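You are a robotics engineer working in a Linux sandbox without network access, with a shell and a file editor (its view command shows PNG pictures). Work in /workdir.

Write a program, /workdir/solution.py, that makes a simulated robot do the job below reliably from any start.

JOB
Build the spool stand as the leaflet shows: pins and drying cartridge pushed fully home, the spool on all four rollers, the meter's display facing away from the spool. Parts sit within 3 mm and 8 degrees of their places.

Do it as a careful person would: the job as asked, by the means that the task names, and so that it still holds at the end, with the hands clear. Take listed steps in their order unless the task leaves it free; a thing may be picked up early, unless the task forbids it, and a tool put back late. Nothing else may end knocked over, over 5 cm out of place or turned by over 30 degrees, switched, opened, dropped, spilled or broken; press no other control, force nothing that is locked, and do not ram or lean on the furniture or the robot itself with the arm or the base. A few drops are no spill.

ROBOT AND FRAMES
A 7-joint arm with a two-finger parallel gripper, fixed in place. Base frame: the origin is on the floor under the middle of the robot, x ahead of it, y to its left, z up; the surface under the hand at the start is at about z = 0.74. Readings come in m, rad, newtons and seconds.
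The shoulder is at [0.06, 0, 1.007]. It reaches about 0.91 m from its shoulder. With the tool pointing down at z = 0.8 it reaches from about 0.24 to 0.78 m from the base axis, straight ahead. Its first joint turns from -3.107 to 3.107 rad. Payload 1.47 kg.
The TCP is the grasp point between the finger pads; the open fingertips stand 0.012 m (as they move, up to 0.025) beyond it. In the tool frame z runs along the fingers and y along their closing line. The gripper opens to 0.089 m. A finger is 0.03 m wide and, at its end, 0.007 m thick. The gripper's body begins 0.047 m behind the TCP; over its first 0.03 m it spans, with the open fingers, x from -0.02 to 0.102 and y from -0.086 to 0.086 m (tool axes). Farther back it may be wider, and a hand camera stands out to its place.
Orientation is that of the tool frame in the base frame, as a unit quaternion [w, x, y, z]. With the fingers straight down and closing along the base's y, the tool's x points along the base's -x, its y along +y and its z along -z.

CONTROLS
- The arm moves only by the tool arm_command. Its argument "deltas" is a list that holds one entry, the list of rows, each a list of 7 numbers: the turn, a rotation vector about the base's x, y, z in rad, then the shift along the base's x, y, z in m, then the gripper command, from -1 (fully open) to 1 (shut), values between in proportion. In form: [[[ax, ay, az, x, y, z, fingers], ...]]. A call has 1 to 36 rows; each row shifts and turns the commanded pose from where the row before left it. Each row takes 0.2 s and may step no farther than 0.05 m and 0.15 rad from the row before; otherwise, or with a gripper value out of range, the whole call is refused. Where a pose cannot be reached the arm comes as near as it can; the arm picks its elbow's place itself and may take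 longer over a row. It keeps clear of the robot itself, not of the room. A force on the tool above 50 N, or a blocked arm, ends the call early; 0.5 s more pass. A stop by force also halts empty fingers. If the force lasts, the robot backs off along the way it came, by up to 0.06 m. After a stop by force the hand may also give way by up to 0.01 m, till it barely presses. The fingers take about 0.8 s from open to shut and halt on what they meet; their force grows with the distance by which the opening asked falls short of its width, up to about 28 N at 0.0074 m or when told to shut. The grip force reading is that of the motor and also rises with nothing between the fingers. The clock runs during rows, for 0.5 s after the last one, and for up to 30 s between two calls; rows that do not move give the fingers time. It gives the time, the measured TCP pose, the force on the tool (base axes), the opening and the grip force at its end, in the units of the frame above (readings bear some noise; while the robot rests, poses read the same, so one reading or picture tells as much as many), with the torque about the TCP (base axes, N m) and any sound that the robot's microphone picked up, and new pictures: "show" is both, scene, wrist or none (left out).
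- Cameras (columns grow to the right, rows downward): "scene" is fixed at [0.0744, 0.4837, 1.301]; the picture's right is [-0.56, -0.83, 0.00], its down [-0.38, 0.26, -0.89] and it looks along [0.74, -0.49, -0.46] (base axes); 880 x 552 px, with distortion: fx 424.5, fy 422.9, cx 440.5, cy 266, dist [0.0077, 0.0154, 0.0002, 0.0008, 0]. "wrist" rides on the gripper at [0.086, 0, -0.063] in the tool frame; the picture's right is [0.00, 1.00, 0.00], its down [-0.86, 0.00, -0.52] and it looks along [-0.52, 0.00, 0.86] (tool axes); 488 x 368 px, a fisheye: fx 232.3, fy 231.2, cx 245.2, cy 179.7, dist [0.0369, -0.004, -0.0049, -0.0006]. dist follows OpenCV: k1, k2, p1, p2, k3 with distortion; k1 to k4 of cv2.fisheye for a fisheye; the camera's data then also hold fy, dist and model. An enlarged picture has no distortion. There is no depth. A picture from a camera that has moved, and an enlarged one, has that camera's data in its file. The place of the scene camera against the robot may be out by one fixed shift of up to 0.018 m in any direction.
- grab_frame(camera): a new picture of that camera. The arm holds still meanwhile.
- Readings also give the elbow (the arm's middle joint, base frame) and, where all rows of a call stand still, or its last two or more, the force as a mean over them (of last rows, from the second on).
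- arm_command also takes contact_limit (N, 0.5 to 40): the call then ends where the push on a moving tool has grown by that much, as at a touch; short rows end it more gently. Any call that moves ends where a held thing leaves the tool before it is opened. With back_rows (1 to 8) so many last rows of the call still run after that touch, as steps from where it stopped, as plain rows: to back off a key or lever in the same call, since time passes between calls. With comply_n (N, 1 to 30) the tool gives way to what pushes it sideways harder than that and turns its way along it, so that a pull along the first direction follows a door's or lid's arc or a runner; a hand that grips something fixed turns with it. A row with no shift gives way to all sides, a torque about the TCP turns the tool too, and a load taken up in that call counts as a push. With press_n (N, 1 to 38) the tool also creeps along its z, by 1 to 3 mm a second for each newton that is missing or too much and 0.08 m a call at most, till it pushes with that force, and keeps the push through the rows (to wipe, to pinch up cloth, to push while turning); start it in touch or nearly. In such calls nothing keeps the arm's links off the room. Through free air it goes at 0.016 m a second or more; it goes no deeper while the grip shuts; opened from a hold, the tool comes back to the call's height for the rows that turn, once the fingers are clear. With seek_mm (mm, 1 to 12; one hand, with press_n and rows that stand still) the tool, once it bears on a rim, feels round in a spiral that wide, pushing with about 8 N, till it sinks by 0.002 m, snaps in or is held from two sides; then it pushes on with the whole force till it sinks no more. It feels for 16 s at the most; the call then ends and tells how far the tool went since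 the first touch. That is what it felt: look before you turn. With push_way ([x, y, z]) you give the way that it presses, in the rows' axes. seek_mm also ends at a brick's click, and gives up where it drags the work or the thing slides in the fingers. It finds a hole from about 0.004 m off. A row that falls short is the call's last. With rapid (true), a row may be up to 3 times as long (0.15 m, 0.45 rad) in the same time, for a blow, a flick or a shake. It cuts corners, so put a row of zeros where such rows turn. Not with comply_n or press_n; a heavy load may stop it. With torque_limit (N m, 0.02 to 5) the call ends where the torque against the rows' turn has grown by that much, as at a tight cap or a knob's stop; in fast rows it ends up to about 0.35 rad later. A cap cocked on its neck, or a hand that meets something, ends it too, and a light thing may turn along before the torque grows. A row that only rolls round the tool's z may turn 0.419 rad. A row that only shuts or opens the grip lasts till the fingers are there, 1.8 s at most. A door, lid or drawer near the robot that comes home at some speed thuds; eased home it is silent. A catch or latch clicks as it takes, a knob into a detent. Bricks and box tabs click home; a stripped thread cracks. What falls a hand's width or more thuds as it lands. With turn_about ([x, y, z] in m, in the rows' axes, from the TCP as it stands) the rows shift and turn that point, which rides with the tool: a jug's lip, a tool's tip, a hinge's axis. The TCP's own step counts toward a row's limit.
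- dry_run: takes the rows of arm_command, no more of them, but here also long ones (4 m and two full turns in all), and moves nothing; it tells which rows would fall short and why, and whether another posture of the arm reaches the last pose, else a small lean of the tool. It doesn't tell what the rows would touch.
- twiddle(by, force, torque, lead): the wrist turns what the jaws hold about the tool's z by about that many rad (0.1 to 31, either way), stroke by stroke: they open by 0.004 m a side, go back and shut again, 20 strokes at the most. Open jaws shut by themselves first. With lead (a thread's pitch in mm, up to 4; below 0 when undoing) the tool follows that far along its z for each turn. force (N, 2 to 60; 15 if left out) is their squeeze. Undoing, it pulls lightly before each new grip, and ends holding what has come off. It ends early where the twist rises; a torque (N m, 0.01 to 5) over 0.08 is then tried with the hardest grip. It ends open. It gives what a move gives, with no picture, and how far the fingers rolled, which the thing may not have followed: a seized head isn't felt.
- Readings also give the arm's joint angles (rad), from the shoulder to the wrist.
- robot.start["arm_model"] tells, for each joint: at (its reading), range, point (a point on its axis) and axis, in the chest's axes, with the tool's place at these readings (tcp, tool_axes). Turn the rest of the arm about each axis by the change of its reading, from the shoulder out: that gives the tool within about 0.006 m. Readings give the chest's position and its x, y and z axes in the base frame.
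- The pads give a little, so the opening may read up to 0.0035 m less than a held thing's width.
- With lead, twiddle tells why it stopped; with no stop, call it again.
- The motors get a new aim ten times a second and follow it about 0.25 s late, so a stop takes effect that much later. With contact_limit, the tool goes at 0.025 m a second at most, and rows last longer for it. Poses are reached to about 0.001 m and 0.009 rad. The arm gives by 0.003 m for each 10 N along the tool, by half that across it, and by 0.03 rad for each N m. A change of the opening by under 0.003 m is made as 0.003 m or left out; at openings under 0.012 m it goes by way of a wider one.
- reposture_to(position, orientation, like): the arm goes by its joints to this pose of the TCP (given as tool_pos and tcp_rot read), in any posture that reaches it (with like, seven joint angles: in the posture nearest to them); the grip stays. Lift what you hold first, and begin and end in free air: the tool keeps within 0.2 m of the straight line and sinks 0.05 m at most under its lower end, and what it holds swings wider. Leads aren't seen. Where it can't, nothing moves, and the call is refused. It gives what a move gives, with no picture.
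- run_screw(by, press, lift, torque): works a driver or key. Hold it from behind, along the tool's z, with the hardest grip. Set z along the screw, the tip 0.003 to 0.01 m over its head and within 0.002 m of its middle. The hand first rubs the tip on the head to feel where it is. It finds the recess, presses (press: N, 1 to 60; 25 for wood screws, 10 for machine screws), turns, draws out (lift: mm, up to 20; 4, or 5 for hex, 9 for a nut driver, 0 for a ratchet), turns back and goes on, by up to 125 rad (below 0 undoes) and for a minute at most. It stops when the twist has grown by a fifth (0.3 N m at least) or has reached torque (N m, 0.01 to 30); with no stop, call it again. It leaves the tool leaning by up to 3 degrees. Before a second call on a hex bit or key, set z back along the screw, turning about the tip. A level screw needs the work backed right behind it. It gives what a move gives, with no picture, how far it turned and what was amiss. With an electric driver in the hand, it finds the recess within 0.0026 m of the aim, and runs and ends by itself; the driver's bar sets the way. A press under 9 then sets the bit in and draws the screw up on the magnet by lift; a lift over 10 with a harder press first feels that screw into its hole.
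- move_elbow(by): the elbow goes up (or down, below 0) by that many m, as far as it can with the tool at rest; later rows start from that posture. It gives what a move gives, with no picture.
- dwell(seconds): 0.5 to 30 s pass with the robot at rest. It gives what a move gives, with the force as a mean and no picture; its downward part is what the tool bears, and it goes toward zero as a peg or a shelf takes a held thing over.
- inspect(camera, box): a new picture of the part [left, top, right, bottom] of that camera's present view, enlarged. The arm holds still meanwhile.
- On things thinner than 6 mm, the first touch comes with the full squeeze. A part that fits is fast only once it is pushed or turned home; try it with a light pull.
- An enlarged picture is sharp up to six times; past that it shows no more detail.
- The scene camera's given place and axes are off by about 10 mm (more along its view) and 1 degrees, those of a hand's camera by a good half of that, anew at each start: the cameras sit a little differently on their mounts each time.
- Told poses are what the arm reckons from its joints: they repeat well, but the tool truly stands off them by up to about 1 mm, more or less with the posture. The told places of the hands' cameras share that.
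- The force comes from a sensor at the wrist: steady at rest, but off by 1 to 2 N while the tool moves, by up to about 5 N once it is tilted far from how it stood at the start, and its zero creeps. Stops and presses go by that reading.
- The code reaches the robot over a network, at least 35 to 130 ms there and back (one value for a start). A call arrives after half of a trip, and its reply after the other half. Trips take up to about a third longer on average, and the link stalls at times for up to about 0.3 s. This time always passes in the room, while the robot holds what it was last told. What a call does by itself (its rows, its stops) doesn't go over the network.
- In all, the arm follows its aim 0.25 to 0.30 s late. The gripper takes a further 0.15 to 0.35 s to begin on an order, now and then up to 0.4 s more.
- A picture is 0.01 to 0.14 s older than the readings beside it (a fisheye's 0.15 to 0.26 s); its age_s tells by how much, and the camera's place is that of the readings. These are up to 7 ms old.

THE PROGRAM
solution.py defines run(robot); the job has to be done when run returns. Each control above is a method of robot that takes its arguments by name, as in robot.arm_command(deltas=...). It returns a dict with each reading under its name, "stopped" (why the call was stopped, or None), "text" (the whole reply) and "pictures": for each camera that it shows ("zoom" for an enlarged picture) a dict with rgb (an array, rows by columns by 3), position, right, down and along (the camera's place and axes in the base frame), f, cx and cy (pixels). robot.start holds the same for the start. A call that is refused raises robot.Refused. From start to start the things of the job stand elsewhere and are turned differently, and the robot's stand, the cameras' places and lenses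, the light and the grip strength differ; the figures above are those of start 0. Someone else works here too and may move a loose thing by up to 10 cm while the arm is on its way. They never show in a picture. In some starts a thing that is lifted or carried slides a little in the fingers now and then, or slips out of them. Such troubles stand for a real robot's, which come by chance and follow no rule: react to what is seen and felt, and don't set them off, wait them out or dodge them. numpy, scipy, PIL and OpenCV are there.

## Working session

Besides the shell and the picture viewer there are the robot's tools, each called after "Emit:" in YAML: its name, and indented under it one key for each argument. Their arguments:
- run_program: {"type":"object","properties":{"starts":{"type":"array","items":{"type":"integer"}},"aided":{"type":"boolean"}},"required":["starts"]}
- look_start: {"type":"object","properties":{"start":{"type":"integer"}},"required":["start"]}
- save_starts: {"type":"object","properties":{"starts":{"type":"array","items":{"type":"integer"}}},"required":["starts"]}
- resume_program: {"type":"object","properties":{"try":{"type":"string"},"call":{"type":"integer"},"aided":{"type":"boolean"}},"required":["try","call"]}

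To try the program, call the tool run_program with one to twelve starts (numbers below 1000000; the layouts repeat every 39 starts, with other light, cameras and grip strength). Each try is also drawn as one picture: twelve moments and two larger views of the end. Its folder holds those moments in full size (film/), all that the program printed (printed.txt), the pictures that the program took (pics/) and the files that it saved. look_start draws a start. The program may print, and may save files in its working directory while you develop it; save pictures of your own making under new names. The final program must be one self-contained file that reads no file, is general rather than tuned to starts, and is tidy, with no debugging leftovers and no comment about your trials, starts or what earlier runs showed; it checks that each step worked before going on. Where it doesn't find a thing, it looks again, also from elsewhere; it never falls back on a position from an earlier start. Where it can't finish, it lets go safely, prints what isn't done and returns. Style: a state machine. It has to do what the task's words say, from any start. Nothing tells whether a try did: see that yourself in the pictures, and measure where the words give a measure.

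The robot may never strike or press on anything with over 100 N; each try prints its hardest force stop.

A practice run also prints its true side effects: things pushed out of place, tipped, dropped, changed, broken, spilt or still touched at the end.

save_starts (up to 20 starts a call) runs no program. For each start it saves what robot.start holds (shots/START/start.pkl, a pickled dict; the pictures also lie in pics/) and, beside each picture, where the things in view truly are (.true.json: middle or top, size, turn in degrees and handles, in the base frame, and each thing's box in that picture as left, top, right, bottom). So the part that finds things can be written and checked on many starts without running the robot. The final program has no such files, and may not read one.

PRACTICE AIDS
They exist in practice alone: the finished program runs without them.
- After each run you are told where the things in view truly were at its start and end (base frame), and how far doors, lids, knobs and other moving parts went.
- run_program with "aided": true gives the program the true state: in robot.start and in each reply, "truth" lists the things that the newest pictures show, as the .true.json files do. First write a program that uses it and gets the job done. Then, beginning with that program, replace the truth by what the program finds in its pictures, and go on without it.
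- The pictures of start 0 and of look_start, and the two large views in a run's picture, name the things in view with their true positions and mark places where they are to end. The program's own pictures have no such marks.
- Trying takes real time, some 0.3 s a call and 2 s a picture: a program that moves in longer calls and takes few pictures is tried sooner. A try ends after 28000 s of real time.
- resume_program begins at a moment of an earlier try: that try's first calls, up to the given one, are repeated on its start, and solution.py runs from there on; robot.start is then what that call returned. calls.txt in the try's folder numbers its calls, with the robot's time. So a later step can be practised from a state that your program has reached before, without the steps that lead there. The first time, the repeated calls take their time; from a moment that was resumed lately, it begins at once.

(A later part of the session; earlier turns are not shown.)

```bash
cd /workdir; cat src/c_vision.py src/d_arm.py
```

```text
# ---------------------------------------------------------------- pictures

MOUNT = pose(turn(Y * -0.54324) @ turn(Z * math.pi / 2), (0.08613, 0, -0.06374))
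TABLE_COLOUR = np.array([115, 140, 112], np.float32)
HUES = {BLUE: (207, 22, 0.30), ORANGE: (18, 10, 0.48), YELLOW: (44, 12, 0.42),
        GREEN: (118, 20, 0.38), RED: (-2, 10, 0.36)}


def ramp(x, middle, width):
    return np.clip((x - middle) / width + 0.5, 0, 1)


def table_gain(rgb, otherwise):
    """Channel gains that bring the table top to its usual colour, whatever the light."""
    smooth = cv2.GaussianBlur(rgb.astype(np.float32), (0, 0), 1)
    r, g, b = smooth.transpose(2, 0, 1)
    table = (g > 1.05 * r) & (g > 1.04 * b) & (g > 50) & (g < 1.6 * r)
    return TABLE_COLOUR / np.median(smooth[table], axis=0) if table.mean() > 0.1 else otherwise


def sample(image, pixels):
    pixels = pixels.astype(np.float32)
    return cv2.remap(image, pixels[..., 0], pixels[..., 1], cv2.INTER_LINEAR, borderMode=cv2.BORDER_REPLICATE)


class Lens:
    def __init__(self, picture):
        self.focal = np.array([picture["f"], picture.get("fy", picture["f"])])
        self.centre = np.array([picture["cx"], picture["cy"]])
        self.size = np.array(picture["rgb"].shape[1::-1])
        self.fisheye = picture.get("model") == "fisheye"
        self.dist = np.asarray(picture.get("dist", np.zeros(5)), float)

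    def project(self, points):
        xy = points[..., :2] / np.maximum(points[..., 2:], 1e-3)
        r = np.maximum(norm(xy, axis=-1, keepdims=True), 1e-9)
        k = self.dist
        if self.fisheye:
            a = np.arctan(r)
            xy = xy / r * a * (1 + k[0] * a ** 2 + k[1] * a ** 4 + k[2] * a ** 6 + k[3] * a ** 8)
        else:
            xy = xy * (1 + k[0] * r ** 2 + k[1] * r ** 4)
        return xy * self.focal + self.centre

    def ray(self, pixel):
        want = (np.asarray(pixel, float) - self.centre) / self.focal
        xy = want.copy()
        for _ in range(25):
            xy += want - (self.project(np.r_[xy, 1]) - self.centre) / self.focal
        return unit(np.r_[xy, 1])

    def shows(self, pixels, border=5):
        inside = ((pixels > border) & (pixels < self.size - border)).all(-1)
        if self.fisheye:
            inside &= norm((pixels - self.centre) / self.focal, axis=-1) < 1.05
        return inside


class View:
    """A picture, where its camera stood, and the things that may hide a part in it."""

    def __init__(self, picture, gain, mount_error=np.eye(4), reading=None):
        axes = Rotation.from_matrix(np.c_[picture["right"], picture["down"], picture["along"]]).as_matrix()
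        self.told, self.hand = pose(axes, picture["position"]), []
        if reading:
            self.tool = pose(axes @ MOUNT[:3, :3].T, reading["tool_pos"])
            self.told = self.tool @ MOUNT
            self.hand = [(hand_shapes(round(reading["opening"] / MM)).seen, self.tool)]
        self.mount(mount_error)
        self.lens = Lens(picture)
        self.rgb = (picture["rgb"] * gain).astype(np.float32)
        self.soft = cv2.GaussianBlur(np.sqrt(self.rgb) * 16, (0, 0), 0.7)
        self.maps = {}

    def mount(self, error):
        self.camera = self.told @ error
        self.eye = self.camera[:3, 3]

    def project(self, points):
        return self.lens.project((points - self.eye) @ self.camera[:3, :3])

    def on_level(self, pixel, z):
        ray = self.camera[:3, :3] @ self.lens.ray(pixel)
        return self.eye + ray * (z - self.eye[2]) / min(ray[2], -1e-3)

    def shows(self, points, others=()):
        """Which points lie in the picture, hidden neither by the hand nor by other shapes."""
        shown = self.lens.shows(self.project(points)) & ((points - self.eye) @ self.camera[:3, 2] > 0)
        for shape, T in [*self.hand, *others]:
            shown &= ~shape.crosses(apply(inv(T), points), apply(inv(T), self.eye), grow=2 * MM)
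        return shown

    def scale(self, point):
        """Pixels to the metre at a point."""
        across = self.camera[:3, :2].T * MM
        return norm(self.project(point + across) - self.project(point), axis=1).mean() / MM

    def tone(self, tone):
        """For each pixel, from 0 to 1, how well it has that colour."""
        if "hsv" not in self.maps:
            smooth = cv2.GaussianBlur(self.rgb, (0, 0), 0.7) / 255
            self.maps["hsv"] = cv2.cvtColor(smooth, cv2.COLOR_RGB2HSV).transpose(2, 0, 1)
        if tone not in self.maps:
            hue, saturation, value = self.maps["hsv"]
            if tone == BLACK:
                share = ramp(-value, -0.28, 0.1) * ramp(-saturation * value, -0.06, 0.03)
            elif tone == WHITE:
                warm = ramp(-abs(hue - 45), -30, 16) * ramp(value, 0.56, 0.12)
                shaded = np.maximum(ramp(-saturation, -0.11, 0.05),
                                    ramp(-saturation, -0.22, 0.05) * ramp(-abs(hue - 55), -32, 10))
                share = np.maximum(warm, 0.45 * shaded * ramp(value, 0.2, 0.1))
            elif tone == MAT:
                share = ramp(-abs(hue - 112), -32, 10) * ramp(-abs(saturation - 0.23), -0.13, 0.04)
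            else:
                middle, spread, least = HUES[tone]
                off = abs((hue - middle + 180) % 360 - 180)
                share = ramp(-off, -spread, 6) * ramp(saturation, least, 0.16) * ramp(saturation * value, 0.055, 0.03)
            self.maps[tone] = share.astype(np.float32)
        return self.maps[tone]

    def reduced(self, tone, cell):
        """A colour map, or with tone None the edges' doubled directions, in cells of that many pixels."""
        if (tone, cell) not in self.maps:
            full = self.soft if tone is None else self.tone(tone)
            small = cv2.resize(full, None, fx=1 / cell, fy=1 / cell, interpolation=cv2.INTER_AREA)
            if tone is None:
                gx, gy = (cv2.Sobel(small, cv2.CV_32F, *d) / 8 for d in ((1, 0), (0, 1)))
                energy = (gx * gx + gy * gy).sum(2)
                small = np.dstack([(gx * gx - gy * gy).sum(2), 2 * (gx * gy).sum(2)]) / (energy + 60)[..., None]
            self.maps[tone, cell] = small
        return self.maps[tone, cell]


# ---------------------------------------------------------------- fitting shapes to pictures

class Outline:
    """The edges of a shape that a view shows, as pixels with outward normals."""

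    def __init__(self, view, shape, T, others=(), most=700):
        eye = apply(inv(T), view.eye)
        ray = eye - shape.points
        front0, front1 = (ray * shape.side0).sum(1) > 0, (ray * shape.side1).sum(1) > 0
        rim = front0 != front1
        i = np.flatnonzero(rim | (shape.sharp & front0 & front1))
        self.thinned = max(1.0, len(i) / (2 * most))
        i = i[np.arange(0, len(i), self.thinned).astype(int)]
        i = i[~shape.crosses(shape.points[i], eye)]
        whole = max(shape.length[i].sum(), 1e-9)
        i = i[view.lens.shows(view.project(apply(T, shape.points[i])))]
        for other, place in list(others) + view.hand:
            to_other = inv(place) @ T
            grow = -1e-4 if other is shape else 3e-4
            i = i[~other.crosses(apply(to_other, shape.points[i]), apply(to_other, eye), 0.01, grow)]
        self.seen = shape.length[i].sum() / whole
        self.points, self.rim, self.tone = shape.points[i], rim[i], shape.tone[i]
        self.pixels = view.project(apply(T, self.points))
        along = view.project(apply(T, self.points + 1e-4 * shape.along[i])) - self.pixels
        stretch = np.maximum(norm(along, axis=1), 1e-9)
        self.weight = stretch / 1e-4 * shape.length[i] * self.thinned
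        out = np.cross(shape.along[i], ray[i])
        out *= (np.sign((out * (shape.side0 + shape.side1)[i]).sum(1)) / np.maximum(norm(out, axis=1), 1e-12))[:, None]
        normal = along[:, ::-1] * [1, -1] / stretch[:, None]
        outward = view.project(apply(T, self.points + 1e-4 * out)) - self.pixels
        self.normals = normal * np.where((normal * outward).sum(1) < 0, -1, 1)[:, None]
        self.outer = self.rim & (self.tone != PLAIN)
        for tone in set(self.tone[self.outer]):
            j = np.flatnonzero(self.outer & (self.tone == tone))
            self.outer[j] = ~shape.crosses(self.points[j] + 8e-4 * out[j], eye, -2.0, tone=tone)

    def __len__(self):
        return len(self.points)


def best_shift(view, outline, reach):
    """The shift in pixels that lays an outline best on the picture's edges and colours, and its score."""
    cell = 1 if reach <= 14 else 2 ** math.ceil(math.log2(reach / 14))
    steps = np.arange(-math.ceil(reach / cell), math.ceil(reach / cell) + 1)
    shifts = np.stack(np.meshgrid(steps, steps), -1).reshape(1, -1, 2)
    every = slice(None, None, 1 + len(outline) // 300)
    at = ((outline.pixels[every] + 0.5) / cell - 0.5)[:, None] + shifts
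    normals, outer, tones = outline.normals[every], outline.outer[every], outline.tone[every]
    weight = outline.weight[every] * np.where(outline.rim[every], 1, 0.5)
    doubled = np.c_[normals[:, 0] ** 2 - normals[:, 1] ** 2, 2 * normals[:, 0] * normals[:, 1]]
    score = weight @ (sample(view.reduced(None, cell), at) * doubled[:, None]).sum(2) / weight.sum()
    for tone in set(tones[outer]):
        j = outer & (tones == tone)
        colour, aside = view.reduced(tone, cell), 1.5 * normals[j][:, None]
        score += weight[j] @ (sample(colour, at[j] - aside) - sample(colour, at[j] + aside)) / weight[outer].sum()
    k = np.argmax(score - 0.05 * (norm(shifts[0], axis=1) * cell / reach) ** 2)
    return shifts[0, k] * cell, score[k]


def edge_offsets(view, outline, reach):
    """Along each normal, the way to the likeliest edge, and that edge's strength."""
    steps = np.arange(-reach - 1, reach + 1.01, 0.5)
    across = outline.normals[:, None] * steps[None, :, None]
    along = outline.normals[:, ::-1] * [1, -1]
    profile = sum(sample(view.soft, (outline.pixels + d * along)[:, None] + across) for d in (-1.5, 0, 1.5)) / 3
    slope = norm(profile[:, 2:] - profile[:, :-2], axis=2)
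    before, middle, after, steps = slope[:, :-2], slope[:, 1:-1], slope[:, 2:], steps[2:-2]
    peak = (middle >= before) & (middle > after) & (middle > 1.5)
    liking = np.where(peak, np.sqrt(middle) * np.exp(-(steps / reach) ** 2), 0)
    rows, k = np.arange(len(outline)), liking.argmax(1)
    fine = 0.25 * ((before - after) / np.minimum(before - 2 * middle + after, -1e-6))[rows, k]
    found = liking[rows, k] > 0
    return np.where(found, steps[k] + fine, reach), np.where(found, middle[rows, k], 0)


def pixel_rates(view, points, T):
    """How the points' pixels move with each of the six nudges of T."""
    here = view.project(apply(T, points))
    return np.stack([view.project(apply(nudged(T, 1e-5 * e), points)) - here for e in np.eye(6)], -1) / 1e-5


def spread(shift, turns, axes=np.eye(3)):
    """Covariance of a pose from its deviations along (mm) and about (degrees) the given axes."""
    sigma = np.r_[np.ones(3) * shift * MM, np.radians(np.ones(3) * turns)]
    both = np.kron(np.eye(2), axes)
    return both @ np.diag(sigma ** 2) @ both.T


class Fit:
    """A shape laid onto its edges in some views, starting from a pose known as well as the covariance says."""

    def __init__(self, views, shape, T, covariance, others=()):
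        self.views, self.shape, self.others = views, shape, others
        self.T, self.guess, self.prior = T, T, inv(covariance)
        self.match = self.sharp = self.colour = self.score = self.seen = 0.0

    def outlines(self, most=700):
        both = [(view, Outline(view, self.shape, self.T, self.others, most)) for view in self.views]
        return [(view, outline) for view, outline in both if len(outline) > 8]

    def step(self, matrix, vector):
        self.T = nudged(self.T, np.linalg.solve(matrix + self.prior, vector + self.prior @ change(self.T, self.guess)))

    def slide(self, reach):
        """Shifts the shape, without turning it, to the best place within reach."""
        while reach:
            matrix, vector, matches = np.zeros((6, 6)), np.zeros(6), []
            for view, outline in self.outlines(300):
                middle = outline.points.mean(0)
                shift, match = best_shift(view, outline, max(3.0, reach * view.scale(apply(self.T, middle))))
                rates = pixel_rates(view, middle, self.T) * [1, 1, 1, 0, 0, 0]
                matrix += rates.T @ rates
                vector += rates.T @ shift
                matches.append(match * min(1.0, 2 * outline.seen))
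            self.match = np.mean(matches) if matches else 0.0
            self.step(matrix, vector)
            reach = reach / 4 if reach > 8 * MM else 0
        return self

    def polish(self, first=()):
        """Draws the shape's edges onto those of the pictures, looking less far (mm) each round."""
        for reach in (*first, 2.0, 1.4, 1.0, 0.7, 0.5, 0.4, 0.4):
            matrix, vector = np.zeros((6, 6)), np.zeros(6)
            for view, outline in self.outlines():
                reach_px = max(1.5, round(2 * reach * MM * view.scale(apply(self.T, self.shape.middle))) / 2)
                offset, strength = edge_offsets(view, outline, reach_px)
                rates = (pixel_rates(view, outline.points, self.T) * outline.normals[:, :, None]).sum(1)
                weight = outline.weight * np.minimum(strength / 8, 1) * np.where(outline.rim, 0.02, 0.01)
                left = offset
                for width in (1.0, 0.6, 0.4):
                    robust = weight / (1 + (left / (width * reach_px)) ** 2) ** 2
                    part, pull = rates.T @ (rates * robust[:, None]), rates.T @ (robust * offset)
                    trial = np.linalg.solve(part + self.prior, pull + self.prior @ change(self.T, self.guess))
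                    left = offset - rates @ trial
                matrix += part
                vector += pull
            self.step(matrix, vector)
        return self.judge()

    def judge(self):
        """Shares of the rim that lie on an edge (sharp) and have the right colour inside (colour)."""
        sharp, colour, rim, outer, self.seen = 0.0, 0.0, 1e-9, 1e-9, 0.0
        for view, outline in self.outlines():
            scale = view.scale(apply(self.T, self.shape.middle))
            close = max(0.9, 0.3 * MM * scale)
            offset, strength = edge_offsets(view, outline, round(4 * close) / 2)
            weight = outline.weight * np.where(outline.rim, 1, 0.3)
            sharp += weight @ ((abs(offset) < close) * np.minimum(strength / 5, 1))
            rim += weight.sum()
            for tone in set(outline.tone[outline.outer]):
                j = outline.outer & (outline.tone == tone)
                inside = outline.pixels[j] - outline.normals[j] * max(1.5, 0.7 * MM * scale)
                colour += outline.weight[j] @ sample(view.tone(tone), inside[:, None])[:, 0]
                outer += outline.weight[j].sum()
            self.seen = max(self.seen, outline.seen)
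        self.sharp, self.colour = sharp / rim, colour / outer
        self.score = self.sharp + 0.5 * self.colour
        return self


def best_fit(views, shape, guesses, covariance, reach, others=(), keep=3):
    fits = sorted((Fit(views, shape, T, covariance, others).slide(reach) for T in guesses), key=lambda f: -f.match)
    first = (4, 3) if reach > 0.015 else ()
    return max((fit.polish(first) for fit in fits[:keep]), key=lambda fit: fit.score)


def fan(T, half, step, axis=Z):
    """T turned about an axis in steps (degrees) to both sides."""
    return [nudged(T, np.r_[0, 0, 0, axis * math.radians(a)]) for a in np.arange(-half, half + 1e-6, step)]


# ---------------------------------------------------------------- the arm

WIDEST = 0.0888


class Chain:
    """The arm's joints, used with the elbow up."""

    def __init__(self, start):
        model = start["arm_model"]
        chest = pose(np.array(start["chest axes"]).T, start["chest position"])
        self.zero, self.limits = np.array(model["at"]), np.array(model["range"])
        self.points = apply(chest, model["point"])
        self.axes = np.array([unit(chest[:3, :3] @ axis) for axis in model["axis"]])
        self.tool = chest @ pose(turn(turn_of(np.array(model["tool_axes"]).T)), model["tcp"])
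        self.shoulder = self.points[1]

    def forward(self, joints):
        """The tool's pose, a point on each joint's axis, and those axes."""
        T, points, axes = np.eye(4), np.zeros((7, 3)), np.zeros((7, 3))
        for k, (point, axis, by) in enumerate(zip(self.points, self.axes, joints - self.zero)):
            points[k], axes[k] = apply(T, point), T[:3, :3] @ axis
            R = turn(axis * by)
            T = T @ pose(R, point - R @ point)
        return T @ self.tool, points, axes

    def bearing(self, point):
        return heading(point - self.shoulder)

    def within_reach(self, T):
        return norm(T[:3, 3] - 0.247 * T[:3, 2] - self.shoulder) < 0.71 and norm(T[:2, 3]) > 0.25

    def solve(self, T, spare=0.15):
        """Joint angles that reach a tool pose with some travel (rad) to spare, or None."""
        if not self.within_reach(T):
            return None
        joints = np.array([self.bearing(T[:3, 3] - 0.15 * T[:3, 2]), 0.1, 0, 2.1, 0, 1.0, 0])
        here = self.forward(joints)[0]
        x = swing(T[:3, 2], here[:3, 2]) @ T[:3, 0]
        joints[6] = math.atan2(x @ here[:3, 1], x @ here[:3, 0])
        free = [0, 1, 3, 4, 5, 6]
        for _ in range(25):
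            here, points, axes = self.forward(joints)
            miss = change(here, T) * [1, 1, 1, 0.3, 0.3, 0.3]
            if norm(miss) < 1e-3:
                joints[6] = wrap(joints[6])
                travel = np.minimum(joints - self.limits[:, 0], self.limits[:, 1] - joints).min()
                return joints if travel > spare and norm(points[4] - self.shoulder) < 0.647 - 0.06 * spare else None
            rates = np.c_[np.cross(axes, here[:3, 3] - points), 0.3 * axes][free]
            step = np.linalg.solve(rates @ rates.T + 1e-4 * np.eye(6), rates @ miss)
            joints[free] += step / max(1.0, abs(step).max() / 0.5)
        return None


class Arm:
    """Moves the tool through poses and keeps track of the pose that it was last sent to."""

    def __init__(self, robot):
        self.robot = robot
        self.chain = Chain(robot.start)
        self.reading = robot.start
        self.aim = self.tool
        self.fingers = -1.0

    @property
    def tool(self):
        w, x, y, z = self.reading["tcp_rot"]
        return pose(Rotation.from_quat([x, y, z, w]).as_matrix(), self.reading["tool_pos"])

    @property
    def joints(self):
        return np.array(self.reading["joint angles"])

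    @property
    def opening(self):
        return self.reading["opening"]

    @property
    def force(self):
        return np.array(self.reading["force"])

    def send(self, poses, **options):
        """Runs a row to each of the poses; tells whether all of them ran."""
        for first in range(0, len(poses), 36):
            path, rows = [self.aim], []
            for T in poses[first:first + 36]:
                step = np.round(change(path[-1], T), 4)
                path.append(nudged(path[-1], step))
                rows.append([*step[3:].tolist(), *step[:3].tolist(), self.fingers])
            self.reading = self.robot.arm_command(deltas=[rows], **options)
            if self.reading["stopped"]:
                self.aim = self.nearest(path)
                return False
            self.aim = path[-1]
        return True

    def nearest(self, path):
        tool = self.tool
        poses = path[:1] + [T for a, b in zip(path, path[1:]) for T in between(a, b, apart(a, b)[0] / 10 + 1e-5, 0.01)]
        return min(poses, key=lambda T: norm(change(T, tool) * [1, 1, 1, 0.1, 0.1, 0.1]))

    def move(self, *goals, step=0.04, **options):
        poses = [T for a, b in zip((self.aim, *goals), goals) for T in between(a, b, step)]
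        return self.send(poses + poses[-1:], **options)

    def seek(self, way, force, width):
        """Presses along a direction and feels round for the opening."""
        self.send([self.aim] * 3, press_n=force, seek_mm=width, push_way=way.tolist())
        self.aim = self.tool

    def shift(self, way, **options):
        return self.move(moved(self.aim, way), **options)

    def set_opening(self, width):
        self.fingers = float(np.clip(1 - 2 * width / WIDEST, -1, 1))
        self.send([self.aim])

    def reposture(self, T, joints):
        x, y, z, w = Rotation.from_matrix(T[:3, :3]).as_quat().tolist()
        self.reading = self.robot.reposture_to(position=T[:3, 3].tolist(), orientation=[w, x, y, z],
                                               like=joints.tolist())
        self.aim = self.tool

    def raise_elbow(self):
        """Brings the elbow back up if it has swung to one side."""
        shoulder, wrist = self.chain.shoulder, self.chain.forward(self.joints)[1][4]
        if abs((self.reading["elbow"] - shoulder) @ unit(np.cross(wrist - shoulder, Z))) > 0.07:
            self.reading = self.robot.move_elbow(by=0.3)
            self.aim = self.tool
```

```bash
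cd /workdir; cat src/e_parts.py src/f_world.py
```

```text
# ---------------------------------------------------------------- the parts and the leaflet's steps

Grip = namedtuple("Grip", "T width opening cost")
Rest = namedtuple("Rest", "rotation height period")
Holder = namedtuple("Holder", "height xs ys top")
Step = namedtuple("Step", "name kind seat")
UPRIGHT, ON_END, ON_FACE = np.eye(3), turn(Y * math.pi / 2), turn(X * math.pi / 2)
LEANS = (0, 15, 30, 45)
BOTH_WAYS = (0, -15, 15, -30, 30, -45, 45)


def grips(point, forward, width, leans, beyond, room=99, cost=0.0):
    """Ways to hold a part at a point, in its own axes (mm, degrees).

    The fingers come down leaning towards forward, end beyond the point, and stay within room of it on that side.
    """
    found = []
    for lean in np.radians(leans):
        s, c = math.sin(lean), math.cos(lean)
        approach, across = forward * s - Z * c, forward * c + Z * s
        depth = min(beyond, (room - 3 * c) / s) if s > 0 else beyond
        back = max(0, 16 - (room - depth * s) / c)
        place = (np.array(point) + approach * depth - across * back) * MM - approach * tip_depth(width * MM)
        found += [Grip(pose(np.c_[x, np.cross(approach, x), approach], place), width * MM, (width + 12) * MM, cost)
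                  for x in (across, -across)]
    return found


def rescues(point, forward, width, beyond):
    """Ways to take a part out of a tight spot: with the middle or either edge of the fingers."""
    edges = [grip for way in (forward, -forward) for grip in grips(point, way, width, (0, 20, 40), beyond, 4.5, 3)]
    return grips(point, forward, width, [0], beyond, cost=2.5) + edges


class Kind:
    """What is known of a sort of part. Round parts lie along their x axis; lengths are given in mm.

    areas bound its patch in a picture, entry is its way from first touch to home, play its slack in the seat,
    rests are the ways it can lie, and squeezes are the grips that press it home against what takes it.
    """

    def __init__(self, name, shape, tones, areas, entry, play, rests, grips, holder=None, squeezes=(),
                 is_round=False, reversible=False):
        self.name, self.shape, self.tones, self.areas = name, shape, tones, areas
        self.entry, self.play, self.rests, self.squeezes = entry * MM, play, rests, squeezes
        narrow = [grip._replace(opening=grip.width + 4.5 * MM, cost=grip.cost + 2) for grip in grips]
        self.grips = sorted(grips + narrow, key=lambda grip: grip.cost)
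        self.is_round, self.pushed = is_round, bool(squeezes)
        rolls = np.radians(np.arange(0, 360, 10)) if is_round else [0]
        self.twins = [level((0, 0, 0), yaw) @ pose(turn(X * roll))
                      for yaw in ([0, math.pi] if reversible else [0]) for roll in rolls]
        self.holder = holder and Shape([(PLAIN, box(holder.xs, holder.ys, (-holder.height, holder.top)))], step=2)
        self.stored = Rest(UPRIGHT, holder.height, 180 if reversible else 360) if holder else rests[0]

    def like(self, T, other):
        """Of the poses that look the same as T, the one nearest to the other."""
        T = min((T @ twin for twin in self.twins), key=lambda twin: -np.trace(twin[:3, :3].T @ other[:3, :3]))
        return pose(swing(other[:3, 0], T[:3, 0]) @ other[:3, :3], T[:3, 3]) if self.is_round else T


ROLLER = Kind("roller", roller_shape(), [ORANGE], (90, 1100), entry=24.5, play=0.6, is_round=True, reversible=True,
              rests=[Rest(UPRIGHT, 15, 180), Rest(ON_END, 6, 1)],
              holder=Holder(23.6, (-9.5, 9.5), (-10.5, 10.5), -9),
              grips=grips((0, 0, 0), X, 30, LEANS, 8) + grips((0, 0, 0), X, 30, (30, 45, 60), 8, 4.8, 1)
              + rescues((0, 0, 0), X, 30, 4) + rescues((0, 0, 8), Y, 12, 6))
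PIN = Kind("pin", pin_shape(), [YELLOW], (60, 500), entry=25, play=0.25, is_round=True,
           rests=[Rest(UPRIGHT, 8, 360), Rest(turn(Y * 0.168), 6.8, 360), Rest(ON_END.T, 19, 1)],
           holder=Holder(23.5, (-16, 14), (-4.5, 4.5), -4),
           grips=grips((-12.5, 0, 0), X, 16, LEANS, 6, 4.5) + rescues((-12.5, 0, 0), X, 16, 3.5),
           squeezes=grips((-0.5, 0, 4), Y, 37, [0], 0))
GUIDE = Kind("guide", guide_shape(), [GREEN], (120, 2000), entry=12, play=0.4, reversible=True,
             rests=[Rest(UPRIGHT, 37, 180), Rest(ON_FACE, 6, 360), Rest(turn(Y * 1.539), 10.2, 360)],
             holder=Holder(41.5, (-12.3, 12.3), (-9.3, 9.3), -28.5),
             grips=grips((0, 0, 26), X, 12, LEANS, 14) + grips((0, 0, 18), X, 12, (45, 60), 8, 8, 1)
             + grips((0, 0, 2), Y, 18, (45, 60, 85), 4.5, 4.8, 1))
METER = Kind("meter", meter_shape(), [BLACK], (200, 1700), entry=8, play=0.4,
             rests=[Rest(UPRIGHT, 16, 180), Rest(ON_FACE, 7, 360), Rest(ON_END, 16, 360),
                    Rest(ON_FACE @ ON_FACE, 16, 180)],
             grips=grips((0, 0, 6), X, 14, BOTH_WAYS[:3], 8) + grips((0, 0, 8), X, 14, BOTH_WAYS[3:], 3, cost=0.3)
             + grips((0, 0, 6), Y, 32, BOTH_WAYS[:5], 7, cost=0.5)
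             + [grip for side in (-Y, Y) for grip in grips((0, 0, 10), side, 32, (45, 60, 85), 5, 5.8, 1)])
SPOOL = Kind("spool", spool_shape(), [RED, BLACK], (3500, 26000), entry=8, play=1.5, is_round=True, reversible=True,
             rests=[Rest(UPRIGHT, 70, 180), Rest(ON_END, 21.8, 1)],
             holder=Holder(87.5, (-40, 40), (-50, 50), -57),
             grips=grips((0, 0, 48), Y, 44, [0], 18))
CARTRIDGE = Kind("cartridge", cartridge_shape(), [WHITE], (700, 5000), entry=40, play=1, is_round=True,
                 rests=[Rest(turn(Y * 0.108), 27.7, 360), Rest(ON_END, 29.5, 1)],
                 holder=Holder(36, (-22, 32), (-27, 27), -20),
                 grips=grips((-21.5, 0, 0), X, 24, LEANS + (60,), 12, 6.5), squeezes=grips((9.8, 0, 23), Y, 47, [0], 0))
KINDS = [SPOOL, CARTRIDGE, ROLLER, PIN, GUIDE, METER]


def seat(x, y, z, yaw=0.0):
    return level(np.array([x, y, z]) * MM, yaw)


FORKS = [(side, y) for y in FORK_ROWS for side in (-1, 1)]
HUB_Y = sum(FORK_ROWS) / 2
HUB_Z = AXLE_Z - 1 + math.sqrt(82.5 ** 2 - (FORK_ROWS[1] - HUB_Y) ** 2)
STEPS = [*(Step(f"roller {n + 1}", ROLLER, seat(side * FORK_X, y, AXLE_Z - 1.3)) for n, (side, y) in enumerate(FORKS)),
         *(Step(f"pin {n + 1}", PIN, seat(side * (FORK_OUTSIDE - 6), y, AXLE_Z, math.pi * (side > 0)))
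           for n, (side, y) in enumerate(FORKS)),
         Step("guide", GUIDE, seat(*GUIDE_SOCKET, PLATE_Z + 37)),
         Step("meter", METER, seat(*METER_SOCKET, PLATE_Z + 16)),
         Step("spool", SPOOL, seat(0, HUB_Y, HUB_Z)),
         Step("cartridge", CARTRIDGE, seat(11.4, HUB_Y, HUB_Z - 0.6, math.pi))]


# ---------------------------------------------------------------- the work place and ways through it

FAR = 0.02
STAND_OFF = 0.05
REGRASP = 20


class Thing:
    """A loose part: it lies in one of its usual ways (settled), perhaps in its holder, or anyhow."""

    def __init__(self, kind, T, settled=False, stored=False):
        self.kind, self.T, self.settled, self.stored = kind, T, settled, stored

    def holder(self):
        return [(self.kind.holder, level(self.T[:3, 3], heading(self.T[:3, 0])))] if self.stored else []


def backed(T, distance):
    """A tool pose drawn back along the fingers."""
    return moved(T, -distance * T[:3, 2])


def lean_cost(T):
    lean = angle(T[:3, 2], -Z)
    return (lean / 0.55) ** 2 if lean < 1.2 else math.inf


def gap_between(shape, T, solids):
    """The least distance, up to FAR, from a shape to the table and to some solids."""
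    least = min(FAR, apply(T, shape.hull)[:, 2].min() - TABLE)
    for other, place in solids:
        there = inv(place) @ T
        if least > 0 and norm(apply(there, shape.middle) - other.middle) < shape.radius + other.radius + FAR:
            for a, b, b_in_a in ((other, shape, there), (shape, other, inv(there))):
                points = apply(b_in_a, b.sparse)
                points = points[((points > a.hull.min(0) - FAR) & (points < a.hull.max(0) + FAR)).all(1)]
                least = a.gaps(points, FAR).min(initial=least) if len(points) else least
    return least


class World:
    """Where things are believed to be, and where the hand can go among them."""

    def __init__(self, chain):
        self.chain = chain
        self.base = self.leaflet = self.table = None
        self.loose, self.empty_holders, self.bare_spots = [], [], []
        self.seated = {}

    def built(self, without=None):
        """The base and the parts on it, as shapes with their poses."""
        parts = [(step.kind.shape, self.base @ self.seated[step.name]) for step in STEPS
                 if step.name in self.seated and step is not without]
        return [] if self.base is None else [(BASE, self.base)] + parts

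    def solids(self):
        leaflet = [] if self.leaflet is None else [(LEAFLET, self.leaflet)]
        holders = [holder for thing in self.loose for holder in thing.holder()] + self.empty_holders
        return leaflet + self.built() + holders + [(thing.kind.shape, thing.T) for thing in self.loose]

    def partly_in(self, step, T):
        """Whether a part at T has entered the seat of a step."""
        goal = self.goal(step)
        way, offset = goal[:3, 0] if step.kind.pushed else -Z, (goal - T)[:3, 3]
        return norm(np.cross(offset, way)) < 0.003 and offset @ way < step.kind.entry - 0.003

    def over_base(self, point):
        return bool((abs(apply(inv(self.base), point)[:2]) < [0.07, 0.11]).all())

    def over_table(self, point, margin=0.0):
        return cv2.pointPolygonTest(self.table, (float(point[0]), float(point[1])), True) > margin

    def goal(self, step):
        """Where a step's part belongs; the cartridge goes by where the spool really sits."""
        if step.kind is CARTRIDGE and "spool" in self.seated:
            return self.base @ self.seated["spool"] @ inv(STEPS[-2].seat) @ step.seat
        return self.base @ step.seat

    def hides(self, point, eye):
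        """Whether something tall stands in or near a line of sight."""
        return any(shape.crosses(apply(inv(T), [point]), apply(inv(T), eye), 0.3, 0.015)[0]
                   for shape, T in self.solids() if shape in (LEAFLET, SPOOL.shape, GUIDE.shape))

    def gaps(self, T, opening, solids):
        hand = hand_shapes(round(opening / MM))
        return gap_between(hand.fingers, T, solids), gap_between(hand.bulk, T, solids)

    def strain(self, T, opening, back):
        """The cost of working at a tool pose that is come to from a little way back; infinite if it can't be."""
        if apply(T, hand_shapes(round(opening / MM)).fingers.hull)[:, 2].min() < TABLE + 0.5 * MM:
            return math.inf
        postures = [self.chain.solve(near) for near in (T, moved(T, back), moved(T, Z * 0.05))]
        if any(joints is None for joints in postures):
            return math.inf
        solids = self.solids()
        fingers, bulk = np.min([self.gaps(moved(T, back * t), opening, solids) for t in (0, 0.5, 1)], axis=0)
        if fingers < 0.5 * MM or bulk < 3 * MM:
            return math.inf
        twisted, stretched = (postures[0][6] / 3) ** 4, max(0, 1.0 - postures[0][3])
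        blind = self.hides(apply(T, Z * 0.025), apply(T, MOUNT[:3, 3]))
        return 0.3 * twisted + 0.5 * stretched + 0.6 * (1 - bulk / FAR) ** 2 + 0.6 * blind

    def cheapest(self, poses, opening, back=lambda T: -STAND_OFF * T[:3, 2], limit=math.inf):
        """Of some tool poses, the best one to work at and its cost; no pose if all cost more than the limit."""
        best = None
        for T in sorted(poses, key=lean_cost):
            if lean_cost(T) >= limit:
                break
            cost = lean_cost(T) + self.strain(T, opening, back(T))
            if cost < limit:
                best, limit = T, cost
        return best, (math.inf if best is None else limit)

    def placing(self, kind, goal, held, opening, limit=math.inf):
        """The best tool pose that brings a part, held so in the hand, to a goal."""
        way = goal[:3, 0] if kind.pushed else -Z
        return self.cheapest([goal @ twin @ inv(held) for twin in kind.twins], opening,
                             lambda T: -way * (kind.entry + 0.005), limit)

    def grasping(self, thing, goal):
        """The best grip that takes a part, its tool pose, and the cost, which is high if it can't go on to a goal."""
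        kind, best, limit = thing.kind, (None, None), math.inf
        upright = kind.like(thing.T, level((0, 0, 0), heading(thing.T[:3, 0])))
        for grip in kind.grips:
            T, cost = self.cheapest([upright @ twin @ grip.T for twin in kind.twins], grip.opening, limit=limit - grip.cost)
            if T is not None:
                cost += grip.cost
                cost += min(REGRASP, self.placing(kind, goal, inv(grip.T), grip.opening, limit - cost)[1])
                if cost < limit:
                    best, limit = (grip, T), cost
        return *best, limit

    def layings(self, kind, held, opening):
        """Ways to lay a held part on bare table: the part as it would lie, and the tool's pose."""
        handy = unit(self.base[:3, 3] * [1, 1, 0]) * 0.45
        spots = [spot for spot in self.bare_spots if norm(spot[:2]) > 0.33
                 and all(norm((spot - thing.T[:3, 3])[:2]) > 0.05 + thing.kind.shape.radius for thing in self.loose)]
        for spot in sorted(spots, key=lambda spot: norm((spot - handy)[:2]))[:24:4]:
            for rest in kind.rests:
                for yaw in np.radians(np.arange(0, 360, 45)):
                    goals = [level(spot + Z * rest.height * MM, yaw) @ pose(rest.rotation) @ level((0, 0, 0), flip)
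                             for flip in ((0, math.pi) if kind is METER else (0,))]
                    T = self.cheapest([goal @ twin @ inv(held) for goal in goals for twin in kind.twins], opening)[0]
                    if T is not None and gap_between(kind.shape, moved(T @ held, Z * FAR), self.solids()) > 0.01:
                        yield Thing(kind, T @ held, True), T

    def route(self, start, roll, goal, opening, load):
        """Poses that lead up, across and down to a goal, as low as is clear; roll is the last joint's angle."""
        joints, solids = self.chain.solve(goal, spare=0.03), self.solids()
        if joints is None:
            return None
        spin = wrap(self.chain.bearing(goal[:3, 3]) - self.chain.bearing(start[:3, 3])) - (joints[6] - roll)
        D = goal[:3, :3] @ start[:3, :3].T
        spin += wrap(math.atan2(D[1, 0] - D[0, 1], D[0, 0] + D[1, 1]) - spin)
        rest = turn_of(start[:3, :3].T @ turn(-Z * spin) @ goal[:3, :3])

        def clear(T, margin, laden):
            carried = gap_between(load[0], T @ load[1], solids) if load and laden else FAR
            return min(carried, *self.gaps(T, opening, solids)) > margin

        def over(T, height):
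            places = [np.r_[T[:2, 3] - pull * unit(T[:2, 3]), height] for pull in (0, 0.03, 0.06, 0.1, 0.15)]
            reached = (p for p in places if norm(p - T[:3, 3]) < 0.01 or self.chain.solve(pose(T[:3, :3], p)) is not None)
            return next(reached, places[2])

        lowest = max(start[2, 3], goal[2, 3])
        for height in np.arange(lowest, max(lowest, 1.12) + 0.01, 0.025):
            a, b = over(start, height), over(goal, height)
            count = 1 + int(max(norm(b - a) / 0.035, (abs(spin) + norm(rest)) / 0.135))
            across = []
            for t in np.linspace(0, 1, count + 1):
                place = a + t * (b - a)
                place[:2] *= max(1.0, min(0.32, norm(a[:2]), norm(b[:2])) / norm(place[:2]))
                across.append(pose(turn(Z * spin * t) @ start[:3, :3] @ turn(rest * t), place))
            if (all(clear(T, 0.015, True) for T in across)
                    and all(clear(T, 0, norm((T - start)[:2, 3]) > MM) for T in between(start, across[0], 0.02))
                    and all(clear(T, 0, True) for T in between(across[-1], goal, 0.02))):
                return across + [goal]
        return None
```

```bash
cd /workdir; cat src/g_eyes.py; cat dev/mc.py dev/trace.py build.py
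```

```text
# ---------------------------------------------------------------- looking

GOOD_FIT, SURE_FIT = 0.85, 1.2
CELL = 0.01


class Eyes:
    """Takes pictures with the hand's camera."""

    def __init__(self, arm):
        self.arm = arm
        picture = arm.robot.start["pictures"]["wrist"]
        self.lens = Lens(picture)
        self.gain = table_gain(picture["rgb"], np.ones(3, np.float32))
        self.mount_error = np.eye(4)

    def view(self, picture):
        """The colour cast is taken from wide pictures only, as glare pales the table in close ones."""
        gain = table_gain(picture["rgb"], self.gain)
        self.gain = gain if picture.get("model") == "fisheye" else self.gain * gain[1] / self.gain[1]
        return View(picture, self.gain, self.mount_error, self.arm.reading)

    def frame(self):
        return self.view(self.arm.robot.grab_frame(camera="wrist")["pictures"]["wrist"])

    def zoom(self, point, radius):
        there = apply(inv(self.arm.tool @ MOUNT @ self.mount_error), point)
        half = np.clip(self.lens.focal[0] * math.atan(radius / norm(there)), 24, self.lens.size[1] / 2 - 1)
        middle = np.clip(self.lens.project(there), half, self.lens.size - half)
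        window = [int(v) for v in (*(middle - half), *(middle + half))]
        return self.view(self.arm.robot.inspect(camera="wrist", box=window)["pictures"]["zoom"])

    def calibrate(self, views, base):
        """Finds how the camera sits on its mount from views of the base, which lies flat; gives the base's pose."""
        def misses(x):
            each = [change(told @ twist(x[:6]) @ there, level((*x[6:8], TABLE), x[8])) for told, there in seen]
            return np.r_[np.ravel(each / np.repeat([0.0005, 0.003], 3)), x[:6] / np.repeat([0.008, 0.015], 3)]

        for reach in (0.03, 0.006):
            fits = [best_fit([view], BASE, fan(base, 4, 2), spread(20, 3), reach) for view in views]
            seen = [(view.told, inv(view.camera) @ fit.T) for view, fit in zip(views, fits) if fit.score > GOOD_FIT]
            if len(seen) < 3:
                return None
            x = least_squares(misses, np.r_[np.zeros(6), base[:2, 3], heading(base[:3, 0])], loss="soft_l1").x
            self.mount_error, base = twist(x[:6]), level((*x[6:8], TABLE), x[8])
            for view in views:
                view.mount(self.mount_error)
        return base if abs(misses(x)).max() < 6 else None


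def viewpoint(point, yaw, tilt, distance):
    """The tool pose that aims the camera at a point from the side of yaw, the fingers tilted away from the robot."""
    rotation = turn(unit(np.cross(point, Z)) * tilt) @ hand_down(yaw)
    return pose(rotation, point - rotation @ (MOUNT[:3, 3] + distance * MOUNT[:3, 2]))


def display_agrees(view, T):
    """Whether the meter's face towards the camera is light or dark, as it would be with the meter at T."""
    side = np.sign(apply(inv(T), view.eye)[1])
    face = np.array([(x, 7 * side, z) for x in np.linspace(-10, 10, 15) for z in np.linspace(0, 10, 8)]) * MM
    dark = sample(view.tone(BLACK), view.project(apply(T, face))[None]).mean()
    return (dark < 0.65) == (side < 0)


def blobs(view, tones, height):
    """Patches of some colours: where each would be at a height over the table, and its area in square mm."""
    mask = (np.max([view.tone(tone) for tone in tones], axis=0) > 0.5).astype(np.uint8)
    if WHITE in tones or len(tones) > 1:
        mask = cv2.morphologyEx(mask, cv2.MORPH_CLOSE, np.ones((3, 3), np.uint8))
    _, _, stats, middles = cv2.connectedComponentsWithStats(mask)
    found = []
    for pixels, middle in zip(stats[1:, cv2.CC_STAT_AREA], middles[1:]):
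        if pixels >= 8:
            point = view.on_level(middle, TABLE + height * MM)
            if norm(point[:2]) < 1.1:
                found.append((point, pixels / (view.scale(point) * MM) ** 2))
    return found


def chart(views, tone, points):
    """How much each point has a colour, as a mean over the views that show it."""
    shown = np.array([view.shows(points) for view in views])
    shares = [sample(view.tone(tone), view.project(points).reshape(-1, 10, 2)).ravel() for view in views]
    return (shown * shares).sum(0) / np.maximum(shown.sum(0), 1)


def map_table(views):
    """The table top's outline, spots with nothing near them, and the pose of the leaflet if it is seen."""
    steps = np.arange(-110, 110) * CELL
    points = np.stack([*np.meshgrid(steps, steps), np.full((len(steps),) * 2, TABLE)], -1)
    mat, paper = (chart(views, tone, points.reshape(-1, 3)).reshape(points.shape[:2]).astype(np.float32)
                  for tone in (MAT, WHITE))
    top = cv2.morphologyEx((mat > 0.5).astype(np.uint8), cv2.MORPH_OPEN, np.ones((3, 3), np.uint8))
    count, labels, stats, _ = cv2.connectedComponentsWithStats(top)
    if count < 2:
        return None
    top = labels == 1 + stats[1:, cv2.CC_STAT_AREA].argmax()
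    outline = cv2.convexHull(points[top][:, :2].astype(np.float32))
    edge = points[(cv2.dilate(top.astype(np.uint8), np.ones((5, 5))) > 0) & (cv2.dilate(paper, np.ones((5, 5))) > 0.6)]
    along = np.linspace(-0.2, 0.2, 15)
    marks = [(paper - mat, [(x, 0.012) for x in along]), (mat - paper, [(x, -0.012) for x in along]),
             (mat - paper, [(x, y) for x in (-0.25, -0.23, 0.23, 0.25) for y in (0, 0.01)])]
    best, leaflet = 1.5, None
    for yaw in np.radians(np.arange(0, 360, 2)):
        R = turn(Z * yaw)
        spots = edge[edge @ R[:, 1] > 0.6 * norm(edge[:, :2], axis=1)]
        if len(spots):
            score = sum(sample(image, (spots[:, None, :2] + np.array(offsets) @ R[:2, :2].T - steps[0]) / CELL).mean(1)
                        for image, offsets in marks)
            if score.max() > best:
                best, leaflet = score.max(), pose(R, spots[score.argmax()])
    bare = cv2.distanceTransform(top.astype(np.uint8), cv2.DIST_L2, 3) * CELL > 0.06
    return outline, list(points[::3, ::3][bare[::3, ::3]]), leaflet


def flat(T):
    return level((*T[:2, 3], TABLE), heading(T[:3, 0]))


def find_base(views, others):
    patches = [(area, point, view) for view in views for point, area in blobs(view, [BLUE], 15) if area > 8000]
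    if not patches:
        return None
    _, point, view = max(patches, key=lambda patch: patch[0])
    guesses = fan(level((*point[:2], TABLE)), 180, 6)
    fit = best_fit([view], BASE, guesses, spread([30, 30, 4], [0.5, 0.5, 5]), 0.04, others, keep=6)
    return flat(fit.T) if fit.score > 0.6 else None


def doubt(kind, T, shift, turns, axes=np.eye(3)):
    """The covariance of a part's pose; a round part is not let roll, as that can't be seen."""
    covariance = spread(shift, turns, axes)
    if kind.is_round:
        keep = np.eye(6)
        keep[3:, 3:] -= 0.999 * np.outer(T[:3, 0], T[:3, 0])
        covariance = keep @ covariance @ keep
    return covariance


def refit(views, thing, others, reach):
    """Fits a loose part anew near where it is believed to be."""
    slack = ([8, 8, 0.5], [0.1, 0.1, 6]) if thing.settled else ([8, 8, 6], [8, 8, 8])
    return best_fit(views, thing.kind.shape, fan(thing.T, 8, 4), doubt(thing.kind, thing.T, *slack), reach,
                    others + thing.holder())


def identify(views, kind, point, floors, others):
    """The part near a point, in whichever way it rests on one of some levels; None if it isn't there."""
    ways = [(rest, floor) for floor in floors for rest in kind.rests] + [(kind.stored, TABLE)] * bool(kind.holder)
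    guesses = []
    for rest, floor in ways:
        place = views[0].on_level(views[0].project(point), floor + rest.height * MM)
        poses = [pose(turn(Z * yaw) @ rest.rotation, place) for yaw in np.radians(np.arange(0, rest.period, 12))]
        fits = [Fit(views, kind.shape, T, doubt(kind, T, [20, 20, 0.5], [1, 1, 10]), others) for T in poses]
        fits.sort(key=lambda fit: -fit.slide(0.012 + 0.35 * kind.shape.radius).match)
        guesses += [Thing(kind, fit.T, True, rest is kind.stored and bool(kind.holder)) for fit in fits[:2]]
    found = sorted(((refit(views, thing, others, 0.005), thing) for thing in guesses), key=lambda pair: -pair[0].score)
    if found[0][0].score < SURE_FIT:
        askew = [Thing(kind, fit.T) for fit, _ in found[:4]]
        found += [(refit(views, thing, others, 0.016), thing) for thing in askew]
    fit, thing = max(found, key=lambda pair: pair[0].score + 0.1 * pair[1].settled)
    thing.T = fit.T
    return thing if fit.score > GOOD_FIT else None


import sys,time; sys.path.insert(0,'/workdir/dev')
from rv import *
rng=np.random.default_rng(1)
run,kind,N=sys.argv[1],{k.name:k for k in KINDS}[sys.argv[2]],int(sys.argv[3])
S,_=pickle.load(open(Run(run).d+'/snaps.pkl','rb'))
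keys=[k for k,v in S.items() if k[1]=='carry' and v['step'].startswith(kind.name)]
res=Counter(); bad=[]; t0=time.time()
while sum(res.values())<N:
    k=keys[rng.integers(len(keys))]; w,s=snap(run,*k); step=[x for x in STEPS if x.name==s['step']][0]
    p=np.r_[rng.uniform(-.1,.1),rng.uniform(-.14,.14),0]; on=abs(p[0])<.055 and abs(p[1])<.095
    ri=rng.integers(min(len(kind.rests),int(sys.argv[4]) if len(sys.argv)>4 else 9)); r=kind.rests[ri]
    T=level(apply(w.base,p)+Z*(r.height+PLATE_Z*on)*MM,rng.uniform(0,6.3))@pose(r.rotation)
    if gap_between(kind.shape,moved(T,Z*.001),w.solids())<=0: continue
    th=Thing(kind,T,True); w.loose.append(th); g,_,c=w.grasping(th,w.goal(step))
    out='none' if g is None else 'regrasp' if c>=REGRASP else 'direct'
    res[ri,'on' if on else 'off',out]+=1
    if g is None: bad.append((ri,step.name,np.round(p[:2]*1e3).tolist(),round(math.degrees(wrap(heading(T[:3,0])-heading(w.base[:3,0]))))))
print(sorted(res.items()),round((time.time()-t0)/N,1),'s each'); print(bad[:14])


# ================= development trace =================
import pickle as _pk, time as _tm, sys as _sys, traceback as _tb
np.set_printoptions(suppress=True,precision=3,linewidth=170)
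_F=[None]; _IMS=[]
def _log(*a):
    if _F[0] is None: _F[0]=open('trace.txt','w')
    print(*a,file=_F[0],flush=True)
def _show(T): return f"{np.round(T[:3,3]*1e3,1)} {np.round(Rotation.from_matrix(T[:3,:3]).as_euler('xyz',True),1)}"
_NAMES={id(BASE):'base',**{id(k.shape):k.name for k in KINDS}}
def _note(f,tag):
    v=f.views[0]; im=np.clip(v.rgb,0,255).astype(np.uint8); o=Outline(v,f.shape,f.T,f.others)
    for u,a,b in zip(o.pixels,o.rim,o.outer):
        cv2.circle(im,tuple(np.round(u*16).astype(int).tolist()),12,(255,0,255) if b else (255,255,0) if a else (0,255,255),-1,cv2.LINE_AA,4)
    n=_NAMES[id(f.shape)]; _IMS.append((f"{n} {f.score:.2f}",cv2.imencode('.jpg',im)[1]))
    _log(f"   #{len(_IMS)-1} {tag} {n}",_show(f.T),'d',np.round(change(f.guess,f.T)*1e3,1),'m%.2f s%.2f c%.2f seen%.2f = %.2f'%(f.match,f.sharp,f.colour,f.seen,f.score))
    return f
_bf,_id,_send,_dl,_mt,_rf=best_fit,identify,Arm.send,display_agrees,map_table,refit
_Q=[0]
def best_fit(*a,**k):
    f=_bf(*a,**k); return f if _Q[0] else _note(f,_sys._getframe(1).f_code.co_name)
def refit(v,thing,*a):
    f=_rf(v,thing,*a)
    if _Q[0]: _Q.append((f,thing))
    return f
def identify(*a,**k):
    _Q[:]=[1]; r=_id(*a,**k); L=sorted(_Q[1:],key=lambda p:-p[0].score-.1*p[1].settled); _Q[:]=[0]
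    _note(L[0][0],'identify'); _log('     settled',L[0][1].settled,'stored',L[0][1].stored,'others',[(round(f.score,2),round(f.T[2,3]*1e3-740)) for f,t in L[1:5]]); return r
def display_agrees(view,T):
    side=np.sign(apply(inv(T),view.eye)[1]); face=np.array([(x,7*side,z) for x in np.linspace(-10,10,15) for z in np.linspace(0,10,8)])*MM
    r=_dl(view,T); _log('   display',r,side,sample(view.tone(BLACK),view.project(apply(T,face))[None]).mean()); _IMS.append(('disp',cv2.imencode('.jpg',np.clip(view.rgb,0,255).astype(np.uint8))[1])); return r
def map_table(views):
    r=_mt(views); _log('   leaflet',None if r is None or r[-1] is None else _show(r[-1]))
    for v in views: _IMS.append(('frame',cv2.imencode('.jpg',np.clip(v.rgb,0,255).astype(np.uint8))[1]))
    return r
_vw=Eyes.view; _PICS=[]
def _v(self,picture):
    v=_vw(self,picture); _PICS.append((_N[0],len(_IMS),{k:(cv2.imencode('.png',x)[1] if k=='rgb' else x) for k,x in picture.items()},self.gain,self.mount_error,{k:self.arm.reading[k] for k in('tool_pos','opening')})); return v
Eyes.view=_v
def _s(self,steps,**k):
    ok=_send(self,steps,**k); R=self.reading; e=change(self.aim,self.tool)*1e3; gf=R['grip_force']
    extra=[l for l in R['text'].split('\n') if l.split(':')[0] not in('time','tool_pos','tcp_rot','force','mean force','moment','opening','grip_force','joint angles','elbow','chest position','chest axes',"joints allow a turn about the tool's z of",'truth') and 'as much as was asked' not in l]
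    _log('  c%d t%.0f'%(_N[0],R['time']),len(steps),np.round(self.tool[:3,3]*1e3,1),'e',np.round(e[:3],1),'%.0f'%norm(e[3:]),'F',R['force'],'w%.1f/%.0f'%(R['opening']*1e3,gf),'q3 %.1f q7 %.1f'%(self.joints[2],self.joints[6]),'' if ok else 'STOP',*extra)
    if 'left the tool' in R['text']:
        for _ in range(4):
            g=self.robot.grab_frame(camera='scene'); _IMS.append(('slip',cv2.imencode('.jpg',g['pictures']['scene']['rgb'])[1])); _log('   slip pic',len(_IMS)-1,g.get('time'))
    return ok
Arm.send=_s
_N=[0]
class _Count:
    def __init__(s,r): s._r=r
    def __getattr__(s,n):
        f=getattr(s._r,n)
        if n in('start','Refused'): return f
        def g(**k):
            _N[0]+=1; return f(**k)
        return g
def run(robot):
    job=Job(_Count(robot)); state=job.locate; snaps={}; t0=_tm.time()
    try:
        while state:
            _log(f"== {state.__name__} {job.step and job.step.name} c{_N[0]} cpu{_tm.process_time():.0f} real{_tm.time()-t0:.0f}"+(f" held {_show(job.held)}" if job.held is not None else ''))
            if state.__name__=='choose':
                for s in STEPS:
                    if any(s.name.startswith(x) for x in SKIP): job.world.seated.setdefault(s.name,s.seat)
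            w=job.world; snaps[_N[0],state.__name__]=dict(base=w.base,leaflet=w.leaflet,table=w.table,bare_spots=w.bare_spots,seated=dict(w.seated),loose=[(t.kind.name,t.T,t.settled,t.stored) for t in w.loose],empty=[(next(k.name for k in KINDS if k.holder is s),T) for s,T in w.empty_holders],aim=job.arm.aim,joints=job.arm.joints,held=job.held,step=job.step and job.step.name)
            state=job.perform(state)
    finally:
        _pk.dump(_IMS,open('ims.pkl','wb')); _pk.dump((snaps,{k:v for k,v in robot.start.items() if k!='pictures'}),open('snaps.pkl','wb')); _pk.dump(_PICS,open('views.pkl','wb'))
import glob,sys
src=''.join(open(f).read() for f in sorted(glob.glob('/workdir/src/*.py'))).rstrip()+'\n'
open('/workdir/dev/core.py','w').write(src)
a=sys.argv[1:]
if a and a[0]=='final': open('/workdir/solution.py','w').write(src)
if a and a[0]=='dev':   # build.py dev [step names to skip ...] [file.py to append]
    src+=open('/workdir/dev/trace.py').read()+f"SKIP={[x for x in a[1:] if not x.endswith('.py')]!r}\n"+''.join(open(x).read() for x in a[1:] if x.endswith('.py'))
    open('/workdir/solution.py','w').write(src)
```

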